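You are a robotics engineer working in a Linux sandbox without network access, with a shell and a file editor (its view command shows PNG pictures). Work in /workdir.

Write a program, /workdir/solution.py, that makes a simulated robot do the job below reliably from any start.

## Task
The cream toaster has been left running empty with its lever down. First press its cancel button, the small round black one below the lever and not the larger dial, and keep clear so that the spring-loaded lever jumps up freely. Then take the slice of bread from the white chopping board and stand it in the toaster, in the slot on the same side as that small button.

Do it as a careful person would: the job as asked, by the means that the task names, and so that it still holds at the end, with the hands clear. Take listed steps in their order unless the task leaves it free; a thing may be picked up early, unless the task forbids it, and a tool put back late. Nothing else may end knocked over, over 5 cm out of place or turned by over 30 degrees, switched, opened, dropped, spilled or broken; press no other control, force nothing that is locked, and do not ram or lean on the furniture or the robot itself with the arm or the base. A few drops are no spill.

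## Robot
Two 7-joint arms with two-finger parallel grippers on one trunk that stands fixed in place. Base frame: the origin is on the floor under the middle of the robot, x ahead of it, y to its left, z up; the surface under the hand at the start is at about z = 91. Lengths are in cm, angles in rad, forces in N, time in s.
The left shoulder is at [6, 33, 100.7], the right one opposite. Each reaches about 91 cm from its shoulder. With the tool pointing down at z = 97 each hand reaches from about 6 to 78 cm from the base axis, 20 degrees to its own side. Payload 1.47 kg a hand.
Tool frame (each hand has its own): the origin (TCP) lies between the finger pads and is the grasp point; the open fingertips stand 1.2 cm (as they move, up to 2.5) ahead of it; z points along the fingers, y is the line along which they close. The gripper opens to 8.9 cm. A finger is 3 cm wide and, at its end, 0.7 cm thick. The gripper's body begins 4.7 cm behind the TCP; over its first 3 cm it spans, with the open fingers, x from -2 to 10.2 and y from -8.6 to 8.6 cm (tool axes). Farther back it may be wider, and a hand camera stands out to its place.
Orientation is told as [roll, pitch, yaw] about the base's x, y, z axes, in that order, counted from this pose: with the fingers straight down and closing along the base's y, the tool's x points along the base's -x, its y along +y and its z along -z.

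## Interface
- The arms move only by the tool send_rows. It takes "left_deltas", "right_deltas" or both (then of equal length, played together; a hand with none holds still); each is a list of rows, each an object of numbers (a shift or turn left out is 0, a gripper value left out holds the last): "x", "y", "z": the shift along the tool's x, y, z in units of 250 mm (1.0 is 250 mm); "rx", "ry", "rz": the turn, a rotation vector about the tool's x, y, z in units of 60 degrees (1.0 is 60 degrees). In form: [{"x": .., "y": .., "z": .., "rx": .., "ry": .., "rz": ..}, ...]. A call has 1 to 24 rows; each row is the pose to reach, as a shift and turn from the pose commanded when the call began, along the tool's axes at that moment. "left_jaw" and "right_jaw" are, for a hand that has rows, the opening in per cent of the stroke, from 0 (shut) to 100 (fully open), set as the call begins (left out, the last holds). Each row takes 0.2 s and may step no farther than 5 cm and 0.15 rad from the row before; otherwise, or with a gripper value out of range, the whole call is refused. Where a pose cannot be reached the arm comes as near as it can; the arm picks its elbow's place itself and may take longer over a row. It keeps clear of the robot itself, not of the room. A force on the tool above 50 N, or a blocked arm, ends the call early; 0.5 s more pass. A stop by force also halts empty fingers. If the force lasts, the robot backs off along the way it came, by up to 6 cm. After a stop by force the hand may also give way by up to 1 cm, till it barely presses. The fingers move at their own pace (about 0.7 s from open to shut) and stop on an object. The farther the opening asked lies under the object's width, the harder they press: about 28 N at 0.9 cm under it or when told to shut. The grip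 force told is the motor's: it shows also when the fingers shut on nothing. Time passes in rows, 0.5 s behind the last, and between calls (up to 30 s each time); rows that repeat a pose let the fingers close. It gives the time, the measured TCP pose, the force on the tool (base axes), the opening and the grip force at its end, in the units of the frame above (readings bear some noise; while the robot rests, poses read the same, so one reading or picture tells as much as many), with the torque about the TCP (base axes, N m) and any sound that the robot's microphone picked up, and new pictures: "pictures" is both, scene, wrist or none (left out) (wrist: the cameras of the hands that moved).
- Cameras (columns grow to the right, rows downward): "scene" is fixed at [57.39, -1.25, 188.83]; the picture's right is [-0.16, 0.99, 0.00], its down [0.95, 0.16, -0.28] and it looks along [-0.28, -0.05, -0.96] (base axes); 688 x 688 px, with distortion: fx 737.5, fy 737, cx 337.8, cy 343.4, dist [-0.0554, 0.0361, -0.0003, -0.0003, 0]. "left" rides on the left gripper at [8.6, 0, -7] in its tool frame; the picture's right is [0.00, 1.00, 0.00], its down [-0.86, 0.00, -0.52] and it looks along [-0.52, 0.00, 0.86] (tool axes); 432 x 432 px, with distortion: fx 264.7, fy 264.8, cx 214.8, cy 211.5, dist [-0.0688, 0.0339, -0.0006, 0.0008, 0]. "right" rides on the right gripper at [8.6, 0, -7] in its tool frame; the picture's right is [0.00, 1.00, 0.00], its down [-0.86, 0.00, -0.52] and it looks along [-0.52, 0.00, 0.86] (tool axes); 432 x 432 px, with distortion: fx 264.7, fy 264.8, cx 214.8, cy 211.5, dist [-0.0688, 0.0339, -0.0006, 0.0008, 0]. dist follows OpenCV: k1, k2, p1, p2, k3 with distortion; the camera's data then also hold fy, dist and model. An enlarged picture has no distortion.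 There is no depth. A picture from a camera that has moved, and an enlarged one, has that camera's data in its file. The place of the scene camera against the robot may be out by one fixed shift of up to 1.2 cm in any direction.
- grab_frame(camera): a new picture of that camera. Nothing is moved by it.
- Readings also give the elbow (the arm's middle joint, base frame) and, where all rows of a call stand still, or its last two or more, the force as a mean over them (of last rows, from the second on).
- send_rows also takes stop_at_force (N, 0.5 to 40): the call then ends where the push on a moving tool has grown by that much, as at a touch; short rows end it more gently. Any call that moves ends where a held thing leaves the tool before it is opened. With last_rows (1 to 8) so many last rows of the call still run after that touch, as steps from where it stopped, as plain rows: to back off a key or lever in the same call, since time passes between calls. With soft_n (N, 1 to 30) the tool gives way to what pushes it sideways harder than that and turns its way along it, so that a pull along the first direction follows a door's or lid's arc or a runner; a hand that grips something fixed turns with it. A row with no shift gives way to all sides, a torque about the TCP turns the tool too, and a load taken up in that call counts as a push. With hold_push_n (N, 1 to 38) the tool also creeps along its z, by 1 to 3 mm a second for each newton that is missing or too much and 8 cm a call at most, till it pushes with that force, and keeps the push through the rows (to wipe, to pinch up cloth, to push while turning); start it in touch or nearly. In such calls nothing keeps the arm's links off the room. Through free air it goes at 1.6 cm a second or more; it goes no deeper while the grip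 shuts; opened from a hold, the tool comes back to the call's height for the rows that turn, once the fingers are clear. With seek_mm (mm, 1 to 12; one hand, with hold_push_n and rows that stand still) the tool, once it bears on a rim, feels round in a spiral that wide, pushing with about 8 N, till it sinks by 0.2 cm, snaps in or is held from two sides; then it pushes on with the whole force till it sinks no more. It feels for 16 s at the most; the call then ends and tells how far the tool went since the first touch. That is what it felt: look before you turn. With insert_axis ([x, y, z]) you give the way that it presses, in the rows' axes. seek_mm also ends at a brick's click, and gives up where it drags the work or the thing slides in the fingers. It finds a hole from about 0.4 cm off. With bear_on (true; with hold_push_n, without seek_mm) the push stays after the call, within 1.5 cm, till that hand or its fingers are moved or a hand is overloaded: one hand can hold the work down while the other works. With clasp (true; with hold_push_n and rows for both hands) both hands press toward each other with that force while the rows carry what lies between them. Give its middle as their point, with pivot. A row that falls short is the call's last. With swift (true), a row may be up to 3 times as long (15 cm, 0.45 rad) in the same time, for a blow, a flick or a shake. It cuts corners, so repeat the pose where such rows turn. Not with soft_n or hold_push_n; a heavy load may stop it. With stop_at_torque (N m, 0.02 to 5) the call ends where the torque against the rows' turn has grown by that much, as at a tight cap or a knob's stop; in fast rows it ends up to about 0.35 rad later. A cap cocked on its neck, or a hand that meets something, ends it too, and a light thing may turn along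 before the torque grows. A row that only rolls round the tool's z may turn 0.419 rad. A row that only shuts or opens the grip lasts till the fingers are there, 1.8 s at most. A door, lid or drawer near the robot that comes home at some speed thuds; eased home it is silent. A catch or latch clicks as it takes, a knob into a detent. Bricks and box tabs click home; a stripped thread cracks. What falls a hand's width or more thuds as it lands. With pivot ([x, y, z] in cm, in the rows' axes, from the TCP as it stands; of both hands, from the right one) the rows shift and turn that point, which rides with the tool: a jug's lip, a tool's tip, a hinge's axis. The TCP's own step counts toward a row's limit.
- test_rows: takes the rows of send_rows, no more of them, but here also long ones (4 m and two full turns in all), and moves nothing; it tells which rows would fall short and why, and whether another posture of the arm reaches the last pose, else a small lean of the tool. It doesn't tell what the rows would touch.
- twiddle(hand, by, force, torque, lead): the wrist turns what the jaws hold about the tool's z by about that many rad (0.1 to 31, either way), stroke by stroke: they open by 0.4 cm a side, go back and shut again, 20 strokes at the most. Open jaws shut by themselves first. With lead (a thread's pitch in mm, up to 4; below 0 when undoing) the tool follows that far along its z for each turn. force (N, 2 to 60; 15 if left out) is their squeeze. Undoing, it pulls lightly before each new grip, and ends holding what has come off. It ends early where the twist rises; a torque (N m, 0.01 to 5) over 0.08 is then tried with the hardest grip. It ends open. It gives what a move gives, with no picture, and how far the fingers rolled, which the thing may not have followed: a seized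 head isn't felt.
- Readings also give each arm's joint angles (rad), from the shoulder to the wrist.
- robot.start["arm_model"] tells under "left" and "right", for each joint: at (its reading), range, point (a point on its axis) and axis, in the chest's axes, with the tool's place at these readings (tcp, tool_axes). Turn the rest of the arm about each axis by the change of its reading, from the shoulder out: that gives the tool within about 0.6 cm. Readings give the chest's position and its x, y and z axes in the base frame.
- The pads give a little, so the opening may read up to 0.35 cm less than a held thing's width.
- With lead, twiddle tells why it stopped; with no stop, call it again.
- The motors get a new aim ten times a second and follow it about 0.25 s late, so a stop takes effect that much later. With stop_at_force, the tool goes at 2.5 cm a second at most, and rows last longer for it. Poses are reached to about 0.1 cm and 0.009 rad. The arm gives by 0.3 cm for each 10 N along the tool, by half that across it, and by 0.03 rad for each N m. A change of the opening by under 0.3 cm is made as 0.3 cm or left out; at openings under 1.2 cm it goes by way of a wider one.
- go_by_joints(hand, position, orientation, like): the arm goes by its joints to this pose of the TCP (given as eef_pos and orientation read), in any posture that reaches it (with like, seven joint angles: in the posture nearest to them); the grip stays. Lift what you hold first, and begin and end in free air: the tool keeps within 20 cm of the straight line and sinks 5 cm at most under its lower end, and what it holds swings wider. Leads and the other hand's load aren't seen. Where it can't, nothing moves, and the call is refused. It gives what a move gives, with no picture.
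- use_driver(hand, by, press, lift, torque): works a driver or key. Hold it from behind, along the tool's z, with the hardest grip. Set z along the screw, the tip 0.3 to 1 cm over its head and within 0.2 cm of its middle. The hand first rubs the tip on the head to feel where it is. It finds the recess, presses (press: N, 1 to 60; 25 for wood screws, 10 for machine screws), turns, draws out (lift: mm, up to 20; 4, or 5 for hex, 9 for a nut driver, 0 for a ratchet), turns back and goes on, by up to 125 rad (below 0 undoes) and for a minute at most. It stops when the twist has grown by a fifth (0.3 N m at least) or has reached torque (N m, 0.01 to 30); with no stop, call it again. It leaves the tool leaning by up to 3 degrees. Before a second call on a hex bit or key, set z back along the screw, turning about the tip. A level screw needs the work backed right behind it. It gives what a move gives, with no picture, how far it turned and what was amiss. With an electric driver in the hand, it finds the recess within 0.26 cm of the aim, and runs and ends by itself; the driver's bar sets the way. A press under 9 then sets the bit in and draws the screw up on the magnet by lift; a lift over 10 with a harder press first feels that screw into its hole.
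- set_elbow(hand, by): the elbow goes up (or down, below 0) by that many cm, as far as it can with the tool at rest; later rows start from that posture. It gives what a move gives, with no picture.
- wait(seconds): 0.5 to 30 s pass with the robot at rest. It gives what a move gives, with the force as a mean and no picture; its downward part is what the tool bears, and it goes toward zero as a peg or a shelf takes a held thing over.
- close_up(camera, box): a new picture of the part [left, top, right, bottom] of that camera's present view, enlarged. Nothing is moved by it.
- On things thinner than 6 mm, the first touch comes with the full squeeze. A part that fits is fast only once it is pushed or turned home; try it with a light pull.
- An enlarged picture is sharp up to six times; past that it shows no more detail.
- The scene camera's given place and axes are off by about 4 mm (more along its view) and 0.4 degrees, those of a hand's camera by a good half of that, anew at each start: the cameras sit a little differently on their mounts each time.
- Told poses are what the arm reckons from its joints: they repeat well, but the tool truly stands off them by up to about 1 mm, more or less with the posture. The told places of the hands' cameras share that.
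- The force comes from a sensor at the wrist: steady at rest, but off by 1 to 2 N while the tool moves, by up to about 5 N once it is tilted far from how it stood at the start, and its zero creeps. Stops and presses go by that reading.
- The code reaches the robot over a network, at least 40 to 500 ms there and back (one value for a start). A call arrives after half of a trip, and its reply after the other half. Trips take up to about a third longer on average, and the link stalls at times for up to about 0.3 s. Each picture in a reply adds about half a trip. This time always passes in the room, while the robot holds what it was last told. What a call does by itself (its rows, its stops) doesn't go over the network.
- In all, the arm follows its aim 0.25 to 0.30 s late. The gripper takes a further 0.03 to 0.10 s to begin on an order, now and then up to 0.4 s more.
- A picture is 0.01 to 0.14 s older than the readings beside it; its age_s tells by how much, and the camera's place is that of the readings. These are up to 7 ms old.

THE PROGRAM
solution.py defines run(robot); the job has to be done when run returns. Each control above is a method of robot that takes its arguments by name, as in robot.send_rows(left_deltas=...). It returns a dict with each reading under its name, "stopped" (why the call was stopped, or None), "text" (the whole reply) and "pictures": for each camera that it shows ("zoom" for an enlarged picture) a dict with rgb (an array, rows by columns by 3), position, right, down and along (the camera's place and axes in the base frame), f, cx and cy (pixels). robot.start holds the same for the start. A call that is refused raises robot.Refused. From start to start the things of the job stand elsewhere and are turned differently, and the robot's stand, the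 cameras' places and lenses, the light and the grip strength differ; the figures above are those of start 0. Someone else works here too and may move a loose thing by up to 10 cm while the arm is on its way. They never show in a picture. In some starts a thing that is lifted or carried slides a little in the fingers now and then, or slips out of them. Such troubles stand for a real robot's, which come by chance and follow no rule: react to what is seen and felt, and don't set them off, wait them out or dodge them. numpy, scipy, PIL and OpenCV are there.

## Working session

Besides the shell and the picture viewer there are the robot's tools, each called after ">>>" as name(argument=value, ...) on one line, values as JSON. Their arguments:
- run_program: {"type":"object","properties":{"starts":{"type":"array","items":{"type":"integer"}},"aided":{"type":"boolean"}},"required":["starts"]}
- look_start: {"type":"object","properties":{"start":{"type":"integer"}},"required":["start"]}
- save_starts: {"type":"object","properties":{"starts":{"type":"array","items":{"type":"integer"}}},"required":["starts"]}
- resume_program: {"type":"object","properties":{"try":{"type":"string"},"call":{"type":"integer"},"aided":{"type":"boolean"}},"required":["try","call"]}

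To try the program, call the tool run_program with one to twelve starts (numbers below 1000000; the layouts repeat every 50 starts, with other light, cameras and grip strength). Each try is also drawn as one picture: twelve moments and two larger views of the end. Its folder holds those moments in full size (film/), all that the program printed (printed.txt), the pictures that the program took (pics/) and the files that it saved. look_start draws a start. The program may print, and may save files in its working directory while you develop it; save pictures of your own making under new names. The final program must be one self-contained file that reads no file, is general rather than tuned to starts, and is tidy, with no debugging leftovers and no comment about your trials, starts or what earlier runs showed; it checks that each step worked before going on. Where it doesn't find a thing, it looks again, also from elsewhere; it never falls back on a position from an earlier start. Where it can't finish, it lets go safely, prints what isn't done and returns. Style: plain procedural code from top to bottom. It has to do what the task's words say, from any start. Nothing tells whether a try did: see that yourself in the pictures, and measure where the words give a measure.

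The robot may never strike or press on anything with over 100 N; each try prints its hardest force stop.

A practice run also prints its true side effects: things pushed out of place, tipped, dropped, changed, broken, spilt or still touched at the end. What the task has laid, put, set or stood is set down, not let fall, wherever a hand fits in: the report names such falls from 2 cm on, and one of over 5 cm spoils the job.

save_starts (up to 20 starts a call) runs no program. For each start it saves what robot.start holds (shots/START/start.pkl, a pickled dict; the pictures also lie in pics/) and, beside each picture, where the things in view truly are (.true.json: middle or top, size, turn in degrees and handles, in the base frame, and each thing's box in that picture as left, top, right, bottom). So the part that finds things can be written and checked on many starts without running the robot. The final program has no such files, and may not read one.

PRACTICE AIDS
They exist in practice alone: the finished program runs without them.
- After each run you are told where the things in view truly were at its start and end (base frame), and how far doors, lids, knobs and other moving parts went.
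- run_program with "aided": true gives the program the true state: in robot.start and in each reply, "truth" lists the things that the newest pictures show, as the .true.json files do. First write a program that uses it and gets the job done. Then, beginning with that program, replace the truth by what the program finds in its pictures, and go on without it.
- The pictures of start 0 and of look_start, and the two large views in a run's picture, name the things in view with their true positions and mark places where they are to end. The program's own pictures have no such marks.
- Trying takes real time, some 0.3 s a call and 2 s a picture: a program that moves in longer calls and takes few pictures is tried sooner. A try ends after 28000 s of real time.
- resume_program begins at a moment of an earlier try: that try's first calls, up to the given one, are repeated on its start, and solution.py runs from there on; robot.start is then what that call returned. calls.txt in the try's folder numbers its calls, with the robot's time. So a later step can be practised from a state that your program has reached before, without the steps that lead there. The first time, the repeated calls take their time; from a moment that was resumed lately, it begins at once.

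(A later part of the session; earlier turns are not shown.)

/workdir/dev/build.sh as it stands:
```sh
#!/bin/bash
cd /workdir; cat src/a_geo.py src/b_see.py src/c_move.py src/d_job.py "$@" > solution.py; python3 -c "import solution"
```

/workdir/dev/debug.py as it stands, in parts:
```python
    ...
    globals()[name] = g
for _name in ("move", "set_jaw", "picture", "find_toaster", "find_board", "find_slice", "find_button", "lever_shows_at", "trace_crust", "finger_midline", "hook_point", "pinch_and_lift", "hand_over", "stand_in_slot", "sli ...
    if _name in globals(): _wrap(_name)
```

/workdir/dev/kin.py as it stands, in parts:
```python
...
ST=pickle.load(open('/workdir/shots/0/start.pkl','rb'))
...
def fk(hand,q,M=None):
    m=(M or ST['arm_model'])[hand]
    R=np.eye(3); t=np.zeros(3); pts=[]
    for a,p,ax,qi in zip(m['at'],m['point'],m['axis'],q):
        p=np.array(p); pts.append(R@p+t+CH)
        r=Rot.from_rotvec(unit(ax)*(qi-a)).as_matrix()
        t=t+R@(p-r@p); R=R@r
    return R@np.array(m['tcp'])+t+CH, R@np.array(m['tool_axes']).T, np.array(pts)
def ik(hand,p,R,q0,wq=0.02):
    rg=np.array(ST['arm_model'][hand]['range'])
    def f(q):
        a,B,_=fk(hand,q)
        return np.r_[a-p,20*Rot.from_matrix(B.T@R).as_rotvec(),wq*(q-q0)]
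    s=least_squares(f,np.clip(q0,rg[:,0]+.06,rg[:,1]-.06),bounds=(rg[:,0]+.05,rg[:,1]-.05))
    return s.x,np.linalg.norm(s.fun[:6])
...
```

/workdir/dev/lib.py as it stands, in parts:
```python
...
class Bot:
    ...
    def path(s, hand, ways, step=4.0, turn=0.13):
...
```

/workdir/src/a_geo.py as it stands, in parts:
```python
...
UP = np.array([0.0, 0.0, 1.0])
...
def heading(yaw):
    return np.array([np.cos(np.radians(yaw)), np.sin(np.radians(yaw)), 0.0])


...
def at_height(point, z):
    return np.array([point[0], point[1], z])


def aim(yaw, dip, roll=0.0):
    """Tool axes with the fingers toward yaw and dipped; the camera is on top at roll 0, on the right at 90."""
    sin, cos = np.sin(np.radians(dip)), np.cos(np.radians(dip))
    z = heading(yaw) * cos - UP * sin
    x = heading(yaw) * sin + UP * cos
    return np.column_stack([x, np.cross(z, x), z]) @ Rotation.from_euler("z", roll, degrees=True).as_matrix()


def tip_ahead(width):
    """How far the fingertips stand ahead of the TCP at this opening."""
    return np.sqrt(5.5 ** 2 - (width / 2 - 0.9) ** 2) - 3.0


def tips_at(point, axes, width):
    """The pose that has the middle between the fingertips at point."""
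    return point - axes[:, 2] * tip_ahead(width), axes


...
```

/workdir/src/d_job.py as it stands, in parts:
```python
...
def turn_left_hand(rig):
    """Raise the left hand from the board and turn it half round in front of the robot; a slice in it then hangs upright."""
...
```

```bash
cd /workdir; F='s/F\[[^]]*\]//; s/  */ /g'; echo ==39; grep -E "view_slice|slice_has|finger_mid" runs/026_start39/log.txt | sed "$F" | cut -c1-130 | head -12; echo ==38; grep -E "view_slice|slice_has" runs/026_start38/log.txt | sed "$F" | cut -c1-130 | head -12; echo ==32; sed -n '/^hand_over/,$p' runs/026_start32/log.txt | grep -E "view_slice|slice_has|left" | sed "$F" | cut -c1-150 | head -22
```

```text
==39
view_slice -> ({centre=[ 37.37 -18.26 93.2 ] yaw=-0.25}, {centre=[ 47.21 -18.28 91.9 ] yaw=-3.20})
view_slice -> ({centre=[ 37.37 -18.26 93.2 ] yaw=-0.34}, {centre=[ 47.24 -18.29 91.9 ] yaw=-3.18})
finger_midline -> -0.24
slice_has_stayed -> True
view_slice -> ({centre=[ 42.05 -17.45 93.2 ] yaw=-39.94}, {centre=[ 47.22 -18.5 91.9 ] yaw=-3.14})
finger_midline -> -0.02
slice_has_stayed -> False
view_slice -> ({centre=[ 42.05 -17.47 93.2 ] yaw=-40.06}, {centre=[ 47.22 -18.55 91.9 ] yaw=-3.15})
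finger_midline -> 0.00
slice_has_stayed -> False
view_slice -> ({centre=[ 42.03 -17.49 93.2 ] yaw=-39.97}, {centre=[ 47.2 -18.55 91.9 ] yaw=-3.16})
finger_midline -> -0.04
==38
view_slice -> ({centre=[ 32.74 -13.54 93.2 ] yaw=-0.36}, {centre=[ 42.44 -13.55 91.9 ] yaw=-3.45})
view_slice -> ({centre=[ 32.75 -13.54 93.2 ] yaw=-0.48}, {centre=[ 42.47 -13.58 91.9 ] yaw=-3.47})
slice_has_stayed -> True
view_slice -> ({centre=[ 38.52 -13.87 93.2 ] yaw=27.55}, {centre=[ 42.49 -13.5 91.9 ] yaw=-3.43})
slice_has_stayed -> True
view_slice -> ({centre=[ 38.07 -22.4 93.2 ] yaw=-2.57}, {centre=[ 42.62 -13.57 91.9 ] yaw=-3.34})
slice_has_stayed -> True
view_slice -> ({centre=[ 38.03 -22.85 93.2 ] yaw=-2.48}, {centre=[ 42.57 -13.59 91.9 ] yaw=-3.34})
==32
move -> True t83 left [ 44. -27.18 101.92] err [0.09 0.02 0.05] w1.08 g1.4 bread [48.0, -29.9, 99.8]
move -> True t87 left [ 41.2 -31.03 95.53] err [-0.03 0. -0.04] w1.08 g0.6 bread [45.6, -33.2, 94.4]
set_jaw -> None t89 left [ 41.17 -31.04 95.51] w2.6 g0.1 bread [45.5, -33.4, 93.8]
move -> True t90 left [ 39.03 -29.51 96.86] err [ 0.02 -0. -0.05] w2.6 g0.3 bread [43.1, -32.2, 94.5]
move -> True t94 left [ 36.1 -27.48 101.78] err [-0.05 0. 0.04] w2.6 g0.1 bread [40.4, -31.6, 92.4]
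move -> True t96 left [ 34.37 -26.36 109.06] err [-0.05 -0.04 0.01] w2.6 g0.1 bread [40.4, -31.6, 92.4]
move -> True t100 left [ 38.01 0.16 123.36] err [ 0.01 0.16 -0.13] w2.6 g0.1 bread [40.4, -31.6, 92.4]
move -> True t103 left [ 38. 7.93 123.49] err [ 0. -0.07 0. ] w2.6 g0.1 bread [40.4, -31.6, 92.4]
move -> True t107 left [ 39.97 12.01 123.49] err [-0.03 0.01 0. ] w2.6 g0.0 bread [40.4, -31.6, 92.4]
turn_left_hand -> None
set_jaw -> None t109 left [ 39.97 12.01 123.5 ] w8.88 g0.0 bread [40.4, -31.6, 92.4]
move -> True t110 left [ 40.13 10.25 123.55] err [-0.01 0.01 0.05] w8.88 g0.0 bread [40.4, -31.6, 92.4]
picture -> pic 12 left
view_slice -> ({centre=[ 40.69 -31.69 93.2 ] yaw=-44.17}, {centre=[ 57.31 -29.5 91.9 ] yaw=-3.14})
slice_has_stayed -> False
view_slice -> ({centre=[ 40.7 -31.7 93.2] yaw=-44.10}, {centre=[ 57.32 -29.52 91.9 ] yaw=-3.15})
slice_has_stayed -> False
view_slice -> ({centre=[ 40.66 -31.74 93.2 ] yaw=-44.00}, {centre=[ 57.3 -29.55 91.9 ] yaw=-3.14})
slice_has_stayed -> False
view_slice -> ({centre=[ 40.67 -31.75 93.2 ] yaw=-44.09}, {centre=[ 57.31 -29.55 91.9 ] yaw=-3.04})
slice_has_stayed -> False
view_slice -> ({centre=[ 40.65 -31.73 93.2 ] yaw=-44.01}, {centre=[ 57.3 -29.56 91.9 ] yaw=-3.09})
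```

```bash
cd /workdir; cat dev/kin.py; grep -n -E " 7[0-9]\.[0-9] s" runs/026_start36/calls.txt; python3 - <<'E'
import pickle,glob,numpy as np
st=pickle.load(open('shots/36/start.pkl','rb'))
print([np.round(j['range'],2).tolist() for j in st['arm_model']['left']['joints']] if 'joints' in st['arm_model']['left'] else st['arm_model']['left'].keys())
for d in sorted(glob.glob('runs/02[236]_*')):
    L=open(d+'/log.txt').read().split('\n')
    idx=[i for i,l in enumerate(L) if l.startswith('hand_over')]
    if not idx: continue
    n=[l.split()[3] for l in L[:idx[0]] if l.startswith('picture')][-1]
    r=pickle.load(open(f'{d}/p{n}_left.pkl','rb'))['r']
    print(d[-11:],r['left_eef_pos'],np.round(r['left_joint angles'],2),r['left_elbow'])
E
```

```text
import numpy as np, pickle
from scipy.spatial.transform import Rotation as Rot
from scipy.optimize import least_squares
from lib import *
ST=pickle.load(open('/workdir/shots/0/start.pkl','rb'))
CH=np.array([0,0,100.7])
def fk(hand,q,M=None):
    m=(M or ST['arm_model'])[hand]
    R=np.eye(3); t=np.zeros(3); pts=[]
    for a,p,ax,qi in zip(m['at'],m['point'],m['axis'],q):
        p=np.array(p); pts.append(R@p+t+CH)
        r=Rot.from_rotvec(unit(ax)*(qi-a)).as_matrix()
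        t=t+R@(p-r@p); R=R@r
    return R@np.array(m['tcp'])+t+CH, R@np.array(m['tool_axes']).T, np.array(pts)
def ik(hand,p,R,q0,wq=0.02):
    rg=np.array(ST['arm_model'][hand]['range'])
    def f(q):
        a,B,_=fk(hand,q)
        return np.r_[a-p,20*Rot.from_matrix(B.T@R).as_rotvec(),wq*(q-q0)]
    s=least_squares(f,np.clip(q0,rg[:,0]+.06,rg[:,1]-.06),bounds=(rg[:,0]+.05,rg[:,1]-.05))
    return s.x,np.linalg.norm(s.fun[:6])
if __name__=='__main__':
    print(fk('right',[1.473,-1.115,-1.494,2.412,-0.197,0.785,-2.946]))
    for h in ('left','right'): print(h,fk(h,np.zeros(7)))
    np.set_printoptions(precision=2,suppress=True)
    for x,y in [(32,-27),(47,-20),(58,-27),(53,-38),(33,-38),(47,-44)]:
        for dip in (90,34):
            p,R=jaw_pose([x,y,91.7],87,dip,3,90)
            q,e=ik('right',p,R,np.array([0,0,0,1.5,0,1.5,0.]))
            print(x,y,dip,q,round(e,2),'elbow',fk('right',q)[2][3],'wrist',fk('right',q)[2][4])
42:42 70.8 s send_rows
43:43 73.6 s send_rows
44:44 73.7 s grab_frame
45:45 75.4 s send_rows
46:46 77.2 s send_rows
dict_keys(['at', 'range', 'point', 'axis', 'slides', 'tcp', 'tool_axes'])
/022_start0 [42.7, -20.98, 101.85] [-0.97 -0.62  1.78  2.13 -0.51 -0.19  1.15] [0.11, 15.42, 124.01]
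022_start10 [43.43, -16.0, 101.82] [-0.87 -0.56  1.67  2.3  -0.34 -0.28  0.91] [-0.39, 17.5, 125.3]
022_start11 [49.26, -11.74, 101.86] [ 1.06  0.21 -0.03  2.2   0.89 -0.48 -0.63] [11.6, 23.29, 128.29]
022_start17 [44.27, -5.65, 101.87] [-0.4  -0.23  1.29  2.58  0.32 -0.42  0.03] [3.19, 26.3, 129.59]
/022_start2 [42.62, -16.14, 101.89] [-0.83 -0.57  1.64  2.31 -0.34 -0.28  0.93] [-1.11, 17.57, 125.21]
/022_start4 [42.6, -16.28, 101.84] [-0.83 -0.57  1.65  2.31 -0.34 -0.29  0.93] [-1.0, 17.49, 125.1]
/022_start6 [44.33, -3.53, 101.9] [-0.2  -0.22  1.06  2.64  0.26 -0.45  0.04] [3.09, 27.71, 129.9]
/022_start7 [42.61, -21.18, 101.89] [-0.97 -0.62  1.77  2.12 -0.55 -0.19  1.18] [0.09, 15.29, 123.91]
023_start13 [46.62, -15.89, 101.82] [-1.06 -0.48  1.89  2.25 -0.   -0.28  0.52] [3.01, 17.51, 126.01]
023_start15 [49.29, -17.82, 101.85] [ 1.02  0.38  0.13  1.89  1.26 -0.5  -1.  ] [13.71, 19.19, 125.89]
023_start16 [42.83, -20.7, 101.86] [-0.97 -0.61  1.76  2.13 -0.56 -0.19  1.18] [0.18, 15.5, 124.09]
023_start22 [42.3, -16.49, 101.81] [-0.82 -0.56  1.66  2.31 -0.29 -0.27  0.88] [-0.99, 17.7, 125.31]
023_start23 [42.57, -16.14, 101.83] [-0.82 -0.55  1.66  2.31 -0.29 -0.27  0.87] [-0.91, 17.91, 125.38]
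023_start24 [42.58, -10.84, 101.89] [-0.65 -0.46  1.5   2.48 -0.06 -0.34  0.57] [-0.9, 21.19, 127.11]
023_start26 [44.48, -12.43, 101.82] [-0.84 -0.43  1.69  2.4   0.02 -0.34  0.47] [1.4, 20.1, 127.11]
023_start27 [44.28, -12.88, 101.81] [-0.83 -0.43  1.7   2.39  0.05 -0.32  0.44] [1.2, 20.0, 127.09]
023_start29 [42.38, -21.34, 101.82] [-0.96 -0.62  1.78  2.13 -0.5  -0.19  1.13] [-0.01, 15.32, 123.8]
023_start30 [48.3, -20.87, 101.82] [ 1.78  0.56 -0.77  1.87  1.24 -0.22 -0.67] [5.69, 14.01, 123.6]
026_start16 [42.86, -20.77, 101.77] [-0.98 -0.61  1.77  2.13 -0.56 -0.2   1.19] [0.28, 15.39, 124.08]
026_start19 [49.23, -15.14, 101.83] [ 1.24  0.3  -0.17  2.06  1.04 -0.45 -0.71] [11.33, 20.29, 127.11]
/026_start2 [42.74, -15.96, 101.82] [-0.83 -0.55  1.66  2.32 -0.27 -0.28  0.84] [-0.8, 17.9, 125.39]
026_start20 [42.34, -16.31, 101.82] [-0.82 -0.57  1.65  2.31 -0.29 -0.27  0.89] [-1.31, 17.59, 125.1]
026_start32 [43.94, -27.25, 101.94] [ 1.82  0.58 -1.01  1.79 -1.03  0.    1.58] [5.7, 14.2, 123.69]
026_start34 [44.21, -20.23, 101.89] [-1.01 -0.59  1.84  2.15 -0.27 -0.21  0.88] [1.0, 15.51, 124.19]
026_start35 [42.77, -10.95, 101.83] [-0.67 -0.44  1.54  2.48  0.02 -0.35  0.5 ] [-0.5, 21.18, 127.3]
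026_start36 [49.22, -21.18, 101.89] [ 1.11  0.49  0.07  1.7   1.44 -0.51 -1.17] [13.89, 16.39, 124.21]
026_start38 [42.71, -11.01, 101.81] [-0.66 -0.44  1.54  2.48  0.   -0.35  0.5 ] [-0.39, 21.3, 127.3]
/026_start4 [42.45, -16.43, 101.86] [-0.83 -0.56  1.66  2.31 -0.28 -0.27  0.86] [-0.92, 17.69, 125.3]
```

```bash
cd /workdir; python3 -c "
import pickle,numpy as np
st=pickle.load(open('shots/36/start.pkl','rb')); m=st['arm_model']['left']
for k in ('at','range','point','axis'): print(k,np.round(m[k],2).tolist())
"; cat dev/k2.py | head -50; cat > dev/f1.py <<'E'


def run(robot):
    rig = {"robot": robot, "reading": robot.start, "camera_error": {"right": 0.0}, "holder": None, "trail": []}
    r = rig["reading"]; print(r["left_joint angles"], r["left_elbow"])
    try:
        turn_left_hand(rig)
    except StepFailed as e:
        print(e)
    print(rig["reading"]["text"][:1500])
E
dev/build.sh dev/f1.py
```

```text
at [0.92, -0.3, -0.29, 1.48, -0.09, 1.94, -2.53]
range [[-3.05, 3.05], [-2.02, 2.06], [-3.05, 3.05], [-0.05, 3.16], [-3.05, 3.05], [-1.66, 3.11], [-3.05, 3.05]]
point [[6.0, 33.0, 0.0], [6.0, 33.0, 0.0], [0.84, 39.83, 28.02], [4.95, 36.91, 29.49], [29.27, 20.82, 49.06], [29.27, 20.82, 49.06], [35.5, 16.48, 39.36]]
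axis [[0.0, 0.0, -1.0], [0.8, 0.6, 0.0], [0.18, -0.23, -0.96], [0.6, 0.8, -0.08], [-0.76, 0.53, -0.36], [0.57, 0.82, 0.0], [-0.0, -0.0, 1.0]]
from kin import *
np.set_printoptions(precision=2,suppress=True)
q0=np.array([0.857, -0.239, -0.222, 1.52, -0.056, 1.855, -2.515])
for H in [(44,-29.5),(44,-18),(48,-6),(54,-14),(60,-13),(60,-20)]:
  for az in (-25,-40,-55):
    R=aim(az,25,180); p=np.array([H[0],H[1],101.])-4*heading(az)
    q=q0.copy()
    for d in (70,50,25):
        q,e=ik('left',p,aim(az,d,180),q,wq=0.01)
    P=fk('left',q)[2]
    print(H,az,q,round(e,2),'elbow',P[3].round(0),'wrist',P[4].round(0))
    if az==-40:
        for d,z in ((60,106),(90,110),(115,112)):
            q,e=ik('left',np.array([p[0]-3,p[1]+3,z]),aim(az,d,180),q,wq=0.01); print('      pitch',d,q,round(e,2))
        for a in (100,60,30,0):
            q,e=ik('left',np.array([p[0]-3,p[1]+6,122]),aim(a,65,0),q,wq=0.01); print('      yaw',a,q,round(e,2))
```

>>> resume_program(try="026_start36", call=43, aided=true)

```text
start 36: the program ran to its end; ended at 75 s after 1 calls; force stops 0; side effects: bread slice1 is still touched; picture: runs/027_start36/film.png
truly, at the start (base frame, cm): toaster cancel button middle [49.5, 18.0, 94.8], slid to -0.0 (shut 0.0, open 0.2); slice of bread middle [52.6, -23.5, 92.6]; left toaster slot top [63.2, 17.8, 95.5], turned 0.0 degrees; toaster browning dial middle [49.2, 12.0, 94.8], turned to 100.0 degrees (shut 0.0, open 250.0); toaster middle [63.2, 15.0, 100.5], turned -90.0 degrees; toaster lever middle [60.1, 15.0, 96.1], slid to 7.52 (shut 0.0, open 7.6)
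truly, at the end (base frame, cm): toaster cancel button middle [49.5, 18.0, 94.8], slid to -0.0 (shut 0.0, open 0.2); slice of bread middle [51.2, -22.8, 102.9]; left toaster slot top [63.2, 17.8, 103.0], turned 0.0 degrees; chopping board middle [62.5, -23.5, 91.4], turned 87.0 degrees; island chest top drawer middle [56.0, -11.6, 78.5], slid to 0.0 (shut 0.0, open 44.0); toaster browning dial middle [49.2, 12.0, 94.8], turned to 100.0 degrees (shut 0.0, open 250.0); toaster lever middle [60.1, 15.0, 103.6], slid to -0.0 (shut 0.0, open 7.6); toaster middle [63.2, 15.0, 100.5], turned -90.0 degrees; island chest second drawer middle [56.0, -11.6, 65.5], slid to 0.0 (shut 0.0, open 44.0)
truly, parts that move: toaster cancel button slides from 0 (shut) to 2 (open) mm: -0 at the start, -0 to 1.5 on the way, -0 at the end; toaster browning dial turns from 0 (shut) to 250 (open) degrees: 100 at the start, 100 to 100 on the way, 100 at the end; toaster lever slides from 0 (shut) to 76 (open) mm: 75.2 at the start, -0 to 75.2 on the way, -0 at the end; island chest top drawer slides from 0 (shut) to 440 (open) mm: 0 at the start, 0 to 0 on the way, 0 at the end; island chest second drawer slides from 0 (shut) to 440 (open) mm: 0 at the start, 0 to 0 on the way, 0 at the end
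[1.108, 0.487, 0.068, 1.698, 1.445, -0.508, -1.169] [13.91, 16.42, 124.22]
the left hand did not arrive (out of reach)
time: 75.2
left_eef_pos: [48.13, -20.4, 106.4]
left_orientation: [0.002, 0.733, 2.527]
left_contact_force: [0.1, 0.4, -0.1]
left_torque: [-0.01, 0.04, -0.04]
left_width: 0.93
left_gripper_force: 2.5
left_joint angles: [0.895, 0.946, 0.62, 0.457, 2.253, -1.178, -2.564]
left_elbow: [20.1, 10.61, 114.39]
left hand out of reach, approached as far as the arm can: row 4 (row 4: the arm is stretched; short by 0.3 cm and 0.017 rad)
right_eef_pos: [36.09, -43.97, 118.06]
right_orientation: [0.002, -0.003, -3.14]
right_contact_force: [0.2, -0.2, 0.1]
right_torque: [0.03, 0.02, 0.0]
right_width: 3.47
right_gripper_force: 0.1
right_joint angles: [-0.026, -0.464, -0.213, 1.852, -0.099, 1.747, -0.237]
right_elbow: [-2.58, -33.9, 129.18]
left joints allow a turn about the tool's z of: [0.524, -5.585]
chest position: [-0.0, 0.01, 100.7]
chest axes: [[1.0, 0.0001, 0.0], [-0.0001, 1.0, 0.0], [0.0, 0.0, 1.0]]
```

```bash
cd /workdir; cat > dev/k3.py <<'E'
import sys,glob,pickle; sys.path.insert(0,'/workdir/dev')
from kin import fk,ik,ST
exec(open('/workdir/src/a_geo.py').read())
np.set_printoptions(precision=2,suppress=True,linewidth=200)
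RG=np.array(ST['arm_model']['left']['range'])
S=[]
for d in sorted(glob.glob('/workdir/runs/02[236]_*')):
    L=open(d+'/log.txt').read().split('\n')
    idx=[i for i,l in enumerate(L) if l.startswith('hand_over')]
    if not idx: continue
    n=[l.split()[3] for l in L[:idx[0]] if l.startswith('picture')][-1]
    r=pickle.load(open(f'{d}/p{n}_left.pkl','rb'))['r']
    if not any(np.abs(np.array(r['left_joint angles'])-q).max()<0.15 for _,q in S): S.append((d[-11:],np.array(r['left_joint angles'])))
def track(q,poses):
    p,R,_=fk('left',q); out=[]
    for g,G in poses:
        tw=Rotation.from_matrix(R.T@G).as_rotvec(); n=int(max(1,np.linalg.norm(g-p)/3,np.linalg.norm(tw)/.15))+1
        Q=[];E=[]
        for s in np.arange(1,n+1)/n:
            q,e=ik('left',p+(g-p)*s,R@Rotation.from_rotvec(tw*s).as_matrix(),q,wq=0.05); Q.append(q);E.append(e)
        Q=np.array(Q); out.append('%.2f/%.1f%s'%(Q[:,3].min(),np.minimum(Q-RG[:,0],RG[:,1]-Q)[:,[0,1,2,4,5,6]].min(),'!' if max(E)>.2 else ' ')); p,R=g,G
    return ' '.join(out),q
def way(q,first,W):
    p,R,_=fk('left',q); t=p+R[:,2]*tip_ahead(1)
    P=[tips_at(at_height(t,first[0])-heading(-35)*first[1],aim(-35,first[2]),1)]
    P+=[tips_at(np.array(w[:3],float),aim(w[3],w[4]),1) for w in W]
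    return P+[(np.array([51.,24.,124.8]),aim(0,68,180))]
C={'old':((106.9,3,60),[(38,0,121,-35,90),(38,8,121,-110,90),(40,12,121,-180,90)]),
   'new':((106.9,4,32),[(38,-3,111,-35,55),(35,5,117,-50,90),(35,11,121,-115,90),(38,16,121,-180,90)])}
if len(sys.argv)>1: C={'x':eval(sys.argv[1])}
for k,(f,W) in C.items():
    print(k)
    for n,q in S: print(n,*track(q,way(q,f,W)))
E
python3 dev/k3.py
```

```text
old
/022_start0 1.67/0.8  1.09/0.8  1.13/0.8  1.35/0.7  1.40/0.6  [-1.47  0.57  2.26  1.57 -0.7   1.62 -2.48]
022_start10 1.84/1.3  1.09/1.2  1.12/1.0  1.34/0.9  1.38/0.7  [-1.24  0.73  2.26  1.55 -0.9   1.76 -2.37]
022_start11 0.75/0.3  0.46/0.1! 0.94/0.1! 1.76/0.1! 1.45/0.1! [-1.76  0.42  2.35  1.59 -0.51  1.51 -2.61]
022_start17 2.11/1.6  1.09/1.2  1.13/1.2  1.35/0.4  1.41/0.1  [-0.25 -0.28  0.38  1.62  0.05  1.4  -3.  ]
/022_start6 2.16/1.5  1.09/1.2  1.13/1.2  1.35/0.4  1.41/0.1  [-0.1  -0.26  0.27  1.62  0.    1.4  -2.97]
023_start13 1.77/1.1  1.09/1.1  1.13/1.0  1.34/0.8  1.38/0.7  [-1.28  0.7   2.26  1.55 -0.87  1.74 -2.39]
023_start15 0.46/0.2! 0.46/0.1! 0.94/0.1! 1.76/0.1! 1.45/0.1! [-1.76  0.42  2.35  1.59 -0.51  1.51 -2.61]
023_start24 2.01/1.6  1.09/1.2  1.13/1.2  1.35/0.4  1.41/0.1  [-0.26 -0.28  0.39  1.62  0.05  1.4  -3.  ]
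023_start26 1.93/1.6  1.09/1.2  1.13/1.2  1.35/0.4  1.41/0.1  [-0.26 -0.28  0.39  1.62  0.05  1.4  -3.  ]
023_start30 1.50/1.0  1.07/1.0  1.11/0.9  1.32/0.7  1.36/0.7  [ 2.02 -0.82 -0.85  1.53 -1.02  1.86 -2.31]
026_start19 0.46/0.1! 0.46/0.1! 0.94/0.1! 1.76/0.1! 1.45/0.1! [-1.76  0.42  2.35  1.59 -0.51  1.51 -2.61]
026_start32 1.35/1.5  1.10/1.2  1.13/1.2  1.35/0.5  1.41/0.3  [ 1.07 -0.33 -0.62  1.61 -0.35  1.45 -2.71]
026_start34 1.67/0.9  1.09/0.9  1.13/0.8  1.35/0.7  1.39/0.6  [-1.43  0.59  2.26  1.57 -0.74  1.64 -2.46]
026_start36 0.46/0.2! 0.46/0.1! 0.94/0.1! 1.76/0.1! 1.45/0.1! [-1.76  0.42  2.35  1.59 -0.51  1.51 -2.61]
new
/022_start0 2.14/1.3  2.21/1.5  1.56/1.4  1.49/1.2  1.49/0.4  1.51/0.2  [ 0.47 -0.26 -0.18  1.62 -0.15  1.41 -2.85]
022_start10 2.32/1.5  2.26/1.5  1.56/1.4  1.49/1.2  1.49/0.4  1.51/0.2  [ 0.47 -0.26 -0.18  1.62 -0.15  1.41 -2.85]
022_start11 1.93/1.1  1.59/0.2  1.10/0.1! 1.26/0.1! 1.88/0.1! 1.54/0.1! [-1.93  0.36  2.44  1.6  -0.41  1.47 -2.67]
022_start17 2.59/1.4  2.25/1.4  1.56/1.4  1.49/1.2  1.49/0.4  1.51/0.2  [ 0.29 -0.25 -0.04  1.62 -0.11  1.4  -2.89]
/022_start6 2.65/1.3  2.26/1.5  1.56/1.4  1.49/1.2  1.49/0.4  1.51/0.2  [ 0.4  -0.25 -0.12  1.62 -0.13  1.41 -2.87]
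023_start13 2.27/1.3  2.25/1.4  1.56/1.4  1.49/1.2  1.49/0.4  1.51/0.2  [ 0.23 -0.25  0.01  1.62 -0.09  1.4  -2.9 ]
023_start15 1.69/1.1  1.59/0.2  1.10/0.1! 1.26/0.1! 1.88/0.1! 1.54/0.1! [-1.93  0.36  2.44  1.6  -0.41  1.47 -2.67]
023_start24 2.50/1.4  2.26/1.5  1.56/1.4  1.49/1.2  1.49/0.4  1.51/0.2  [ 0.41 -0.25 -0.13  1.62 -0.14  1.41 -2.87]
023_start26 2.42/1.4  2.25/1.5  1.56/1.4  1.49/1.2  1.49/0.4  1.51/0.2  [ 0.3  -0.25 -0.04  1.62 -0.11  1.4  -2.89]
023_start30 1.93/0.7  2.06/0.2  1.55/0.2  1.49/0.2  1.49/0.1  1.51/0.1  [ 2.93  0.27 -2.79  1.62  0.04  1.4  -2.99]
026_start19 1.79/1.0  1.59/0.2  1.10/0.1! 1.26/0.1! 1.88/0.1! 1.54/0.1! [-1.93  0.36  2.44  1.6  -0.41  1.47 -2.67]
026_start32 1.83/1.2  1.94/1.2  1.54/1.0  1.45/0.8  1.40/0.6  1.41/0.6  [ 2.28 -1.02 -0.73  1.51 -1.28  2.11 -2.22]
026_start34 2.17/1.3  2.22/1.5  1.56/1.4  1.49/1.2  1.49/0.4  1.51/0.2  [ 0.37 -0.25 -0.1   1.62 -0.13  1.41 -2.88]
026_start36 1.52/1.0  1.54/0.2  1.10/0.1! 1.26/0.1! 1.88/0.1! 1.54/0.1! [-1.93  0.36  2.44  1.6  -0.41  1.47 -2.67]
```

```bash
cd /workdir; cat > dev/k4.py <<'E'
import sys; sys.argv=sys.argv[:1]
src=open('/workdir/dev/k3.py').read(); exec(src[:src.index("C={'old'")])
for d in ('022_start0','022_start6','022_start11','023_start13','023_start15','023_start30','026_start31','026_start32','026_start36'):
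    L=open(f'/workdir/runs/{d}/log.txt').read().split('\n')
    i=[i for i,l in enumerate(L) if l.startswith('pinch_and_lift')][0]
    n=[l.split()[3] for l in L[i:] if l.startswith('picture') and 'left' in l][0]
    r=pickle.load(open(f'/workdir/runs/{d}/p{n}_left.pkl','rb'))['r']
    print(d,r['left_eef_pos'],np.array(r['left_joint angles']),r['left_elbow'])
print()
like=np.array([-0.9,-0.55,1.7,2.25,-0.2,-0.25,0.8])
W=((106.9,4,32),[(38,-3,111,-35,55),(35,5,117,-50,90),(35,11,121,-115,90),(38,16,121,-180,90)])
for H in ((47,-8),(47,-20),(47,-30),(50,-12),(50,-24),(50,-30),(54,-14),(54,-24),(54,-30),(57,-24)):
    g=np.array([*H,104.5])-heading(-35)*3.4-UP*3.8; A=aim(-35,28)
    q,e=ik('left',*tips_at(g-A[:,2]*7.5,A,1),like,wq=0.05); q0=q
    s,q=track(q,[tips_at(g,A,1)])
    print(H,q0,'%.2f'%e,'take',q,fk('left',q)[2][3].round(0),track(q,way(q,*W))[0])
E
python3 dev/k4.py
```

```text
022_start0 [36.96, -17.59, 105.42] [-0.5  -0.55  1.4   2.31 -0.54 -0.09  1.13] [-4.39, 21.51, 126.1]
022_start6 [38.6, -0.23, 105.43] [ 0.32 -0.54  0.57  2.81  0.19 -0.25  0.16] [-5.49, 33.8, 128.2]
022_start11 [43.6, -8.34, 105.38] [ 1.26 -0.   -0.11  2.3   1.28 -0.5  -0.96] [8.11, 28.31, 130.01]
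023_start13 [41.08, -12.42, 105.38] [-0.46 -0.46  1.38  2.44  0.07 -0.22  0.45] [-2.49, 23.0, 127.4]
023_start15 [43.7, -14.32, 105.29] [ 1.07  0.18  0.16  2.05  1.43 -0.57 -1.11] [10.3, 23.47, 128.61]
023_start30 [42.57, -17.53, 105.37] [ 2.35  0.59 -1.32  2.09  1.28 -0.08 -0.57] [-2.62, 16.89, 124.21]
026_start31 [43.97, -17.48, 105.4] [ 1.15  0.28  0.1   1.89  1.52 -0.57 -1.21] [10.79, 20.91, 127.41]
026_start32 [38.38, -23.52, 105.28] [ 2.19  0.36 -1.25  1.98 -1.18  0.14  1.65] [3.11, 20.4, 127.5]
026_start36 [43.66, -17.55, 105.35] [ 1.16  0.28  0.1   1.9   1.52 -0.58 -1.2 ] [10.82, 20.9, 127.5]

(47, -8) [ 0.19 -0.62  0.57  2.81 -0.42 -0.23  0.72] 0.00 take [-0.42 -0.44  1.15  2.65 -0.28 -0.42  0.65] [ -2.  24. 128.] 2.65/1.4  2.26/1.5  1.56/1.4  1.49/1.2  1.49/0.5  1.51/0.3 
(47, -20) [-0.3  -0.56  1.24  2.48 -0.18 -0.16  0.76] 0.00 take [-0.83 -0.56  1.69  2.3  -0.2  -0.26  0.81] [ -1.  18. 125.] 2.32/1.5  2.26/1.5  1.56/1.4  1.49/1.2  1.49/0.4  1.51/0.2 
(47, -30) [-0.7  -0.62  1.67  2.15 -0.15 -0.03  0.86] 0.00 take [-1.09 -0.69  1.98  1.95 -0.15 -0.09  0.86] [  1.  13. 122.] 1.97/1.1  2.04/1.4  1.56/1.4  1.49/1.2  1.49/0.4  1.51/0.2 
(50, -12) [-0.1  -0.5   0.85  2.65 -0.42 -0.27  0.77] 0.00 take [-0.78 -0.44  1.48  2.47 -0.35 -0.4   0.76] [  1.  21. 127.] 2.48/1.4  2.26/1.5  1.56/1.4  1.49/1.2  1.49/0.4  1.51/0.2 
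(50, -24) [-0.61 -0.53  1.51  2.31 -0.19 -0.15  0.78] 0.00 take [-1.1  -0.59  1.91  2.11 -0.22 -0.21  0.82] [  2.  15. 124.] 2.13/1.2  2.19/1.5  1.56/1.4  1.49/1.2  1.49/0.4  1.51/0.2 
(50, -30) [-0.83 -0.59  1.75  2.1  -0.17 -0.06  0.83] 0.00 take [-1.23 -0.68  2.06  1.89 -0.17 -0.1   0.83] [  3.  12. 122.] 1.91/1.0  2.00/1.3  1.56/1.4  1.49/1.2  1.49/0.4  1.51/0.2 
(54, -14) [-0.4  -0.4   1.1   2.51 -0.41 -0.3   0.74] 0.00 take [-1.11 -0.43  1.76  2.31 -0.41 -0.39  0.79] [  5.  19. 127.] 2.33/1.4  2.26/1.5  1.56/1.4  1.49/1.2  1.49/0.4  1.51/0.2 
(54, -24) [-0.83 -0.48  1.65  2.23 -0.24 -0.18  0.75] 0.00 take [-1.31 -0.57  2.06  2.01 -0.26 -0.22  0.79] [  6.  14. 124.] 2.04/1.0  2.11/1.5  1.56/1.4  1.49/1.2  1.49/0.4  1.51/0.2 
(54, -30) [-1.03 -0.56  1.88  2.03 -0.2  -0.09  0.79] 0.00 take [-1.41 -0.68  2.2   1.79 -0.18 -0.1   0.78] [  7.  12. 122.] 1.82/0.9  1.92/0.6  1.53/0.7  1.43/0.8  1.39/0.6  1.40/0.6 
(57, -24) [-1.02 -0.45  1.79  2.17 -0.27 -0.19  0.73] 0.00 take [-1.48 -0.57  2.19  1.94 -0.3  -0.21  0.77] [  9.  14. 124.] 1.96/0.9  2.04/0.6  1.54/0.6  1.44/0.8  1.39/0.7  1.40/0.6 
```

```bash
cd /workdir; sed -i 's/^W=.*/W=((106.9,4,32),[(38,-4,113,-35,55),(35,6,121,-50,90),(35,11,121,-115,90),(38,15,121,-180,90)])/' dev/k4.py; python3 dev/k4.py | tail -10 | sed 's/\[.*\]//'
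python3 - <<'E'
import glob,re,numpy as np
for d in sorted(glob.glob('/workdir/runs/026_*')):
    L=open(d+'/log.txt').read().split('\n')
    for i,l in enumerate(L):
        if l.startswith('draw_to_edge'):
            M=[x for x in L[i:i+12] if 'bread' in x][:7]
            B=[np.array(eval(x.split('bread ')[-1])) for x in M]; P=[np.array(re.search(r'right \[(.*?)\]',x).group(1).split(),float) for x in M]
            v=np.array(re.search(r'centre=\[(.*?)\]',l).group(1).split(),float)
            bd=np.array(re.findall(r'centre=\[(.*?)\]',l)[1].split(),float)
            print(d[-7:],'vis err %.2f'%(v[1]-B[0][1]),'touch z %.2f'%P[2][2],'tcp-bread %.2f'%(P[3][1]-B[0][1]),'pushed',[round(b[1]-B[0][1],1) for b in B[3:6]],'hang depth %.2f'%(B[6][2]+5-(P[6][2]-2.49)),re.search(r'w\S+ g\S+',M[4]).group(0),re.search(r'w\S+ g\S+',M[5]).group(0))
E
```

```text
(47, -8)  2.65/1.4  2.18/1.5  1.38/1.2  1.40/1.2  1.48/0.5  1.50/0.3 
(47, -20)  2.32/1.5  2.18/1.5  1.38/1.2  1.40/1.2  1.48/0.4  1.50/0.2 
(47, -30)  1.97/1.1  2.04/1.4  1.38/1.2  1.40/1.2  1.48/0.4  1.50/0.2 
(50, -12)  2.48/1.4  2.18/1.6  1.38/1.2  1.40/1.2  1.48/0.5  1.50/0.2 
(50, -24)  2.13/1.2  2.17/1.5  1.38/1.2  1.40/1.2  1.48/0.4  1.50/0.2 
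(50, -30)  1.91/1.0  1.99/1.3  1.38/1.2  1.40/1.2  1.48/0.4  1.50/0.2 
(54, -14)  2.33/1.4  2.18/1.5  1.38/1.2  1.40/1.2  1.48/0.4  1.50/0.2 
(54, -24)  2.04/1.0  2.10/1.5  1.38/1.2  1.40/1.2  1.48/0.4  1.50/0.2 
(54, -30)  1.82/0.9  1.92/0.6  1.36/0.7  1.37/0.8  1.38/0.7  1.39/0.6 
(57, -24)  1.96/0.9  2.04/0.6  1.37/0.6  1.38/0.8  1.38/0.7  1.40/0.6 
start16 vis err -0.05 touch z 94.18 tcp-bread -5.14 pushed [np.float64(0.5), np.float64(0.8), np.float64(0.8)] hang depth 0.92 w1.36 g0.5 w0.96 g1.1
start19 vis err -0.02 touch z 94.11 tcp-bread -5.04 pushed [np.float64(0.5), np.float64(0.9), np.float64(0.9)] hang depth 0.69 w1.36 g0.6 w0.96 g1.3
start19 vis err 0.03 touch z 94.08 tcp-bread -4.96 pushed [np.float64(0.5), np.float64(0.9), np.float64(0.9)] hang depth 1.07 w1.36 g0.3 w0.96 g1.1
_start2 vis err -0.03 touch z 94.19 tcp-bread -4.98 pushed [np.float64(0.6), np.float64(0.9), np.float64(0.9)] hang depth 0.93 w1.4 g0.5 w1.04 g0.9
start20 vis err -0.04 touch z 94.20 tcp-bread -5.00 pushed [np.float64(0.5), np.float64(0.8), np.float64(0.8)] hang depth 0.88 w1.41 g0.6 w1.04 g0.4
start20 vis err 0.00 touch z 94.22 tcp-bread -5.06 pushed [np.float64(0.4), np.float64(0.7), np.float64(0.7)] hang depth 0.74 w1.41 g0.0 w1.0 g1.1
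start31 vis err -0.10 touch z 94.17 tcp-bread -5.02 pushed [np.float64(0.5), np.float64(0.9), np.float64(0.9)] hang depth 0.97 w1.36 g0.2 w0.97 g0.8
start32 vis err -0.05 touch z 93.97 tcp-bread -5.09 pushed [np.float64(0.3), np.float64(0.6), np.float64(0.6)] hang depth 1.10 w1.36 g0.1 w0.99 g1.3
start34 vis err -0.08 touch z 93.94 tcp-bread -5.15 pushed [np.float64(0.3), np.float64(0.6), np.float64(0.6)] hang depth 1.04 w1.43 g0.1 w0.92 g1.1
start35 vis err -0.12 touch z 94.17 tcp-bread -5.05 pushed [np.float64(0.4), np.float64(0.7), np.float64(0.7)] hang depth 0.81 w1.36 g0.5 w0.96 g1.5
start35 vis err 0.04 touch z 94.17 tcp-bread -4.98 pushed [np.float64(0.5), np.float64(0.8), np.float64(0.8)] hang depth 1.06 w1.41 g0.4 w0.64 g2.9
start36 vis err -0.03 touch z 93.93 tcp-bread -5.23 pushed [np.float64(0.3), np.float64(0.6), np.float64(0.6)] hang depth 1.12 w1.36 g0.2 w0.81 g2.1
start38 vis err -0.05 touch z 94.22 tcp-bread -4.93 pushed [np.float64(0.6), np.float64(0.9), np.float64(0.9)] hang depth 0.89 w1.4 g0.7 w0.88 g1.6
_start4 vis err -0.22 touch z 94.21 tcp-bread -5.20 pushed [np.float64(0.4), np.float64(0.7), np.float64(0.7)] hang depth -6.79 w1.4 g0.6 w1.05 g0.0
_start4 vis err -0.14 touch z 94.24 tcp-bread -4.88 pushed [np.float64(0.0), np.float64(0.3), np.float64(0.3)] hang depth 1.67 w1.43 g0.3 w0.65 g2.3
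```

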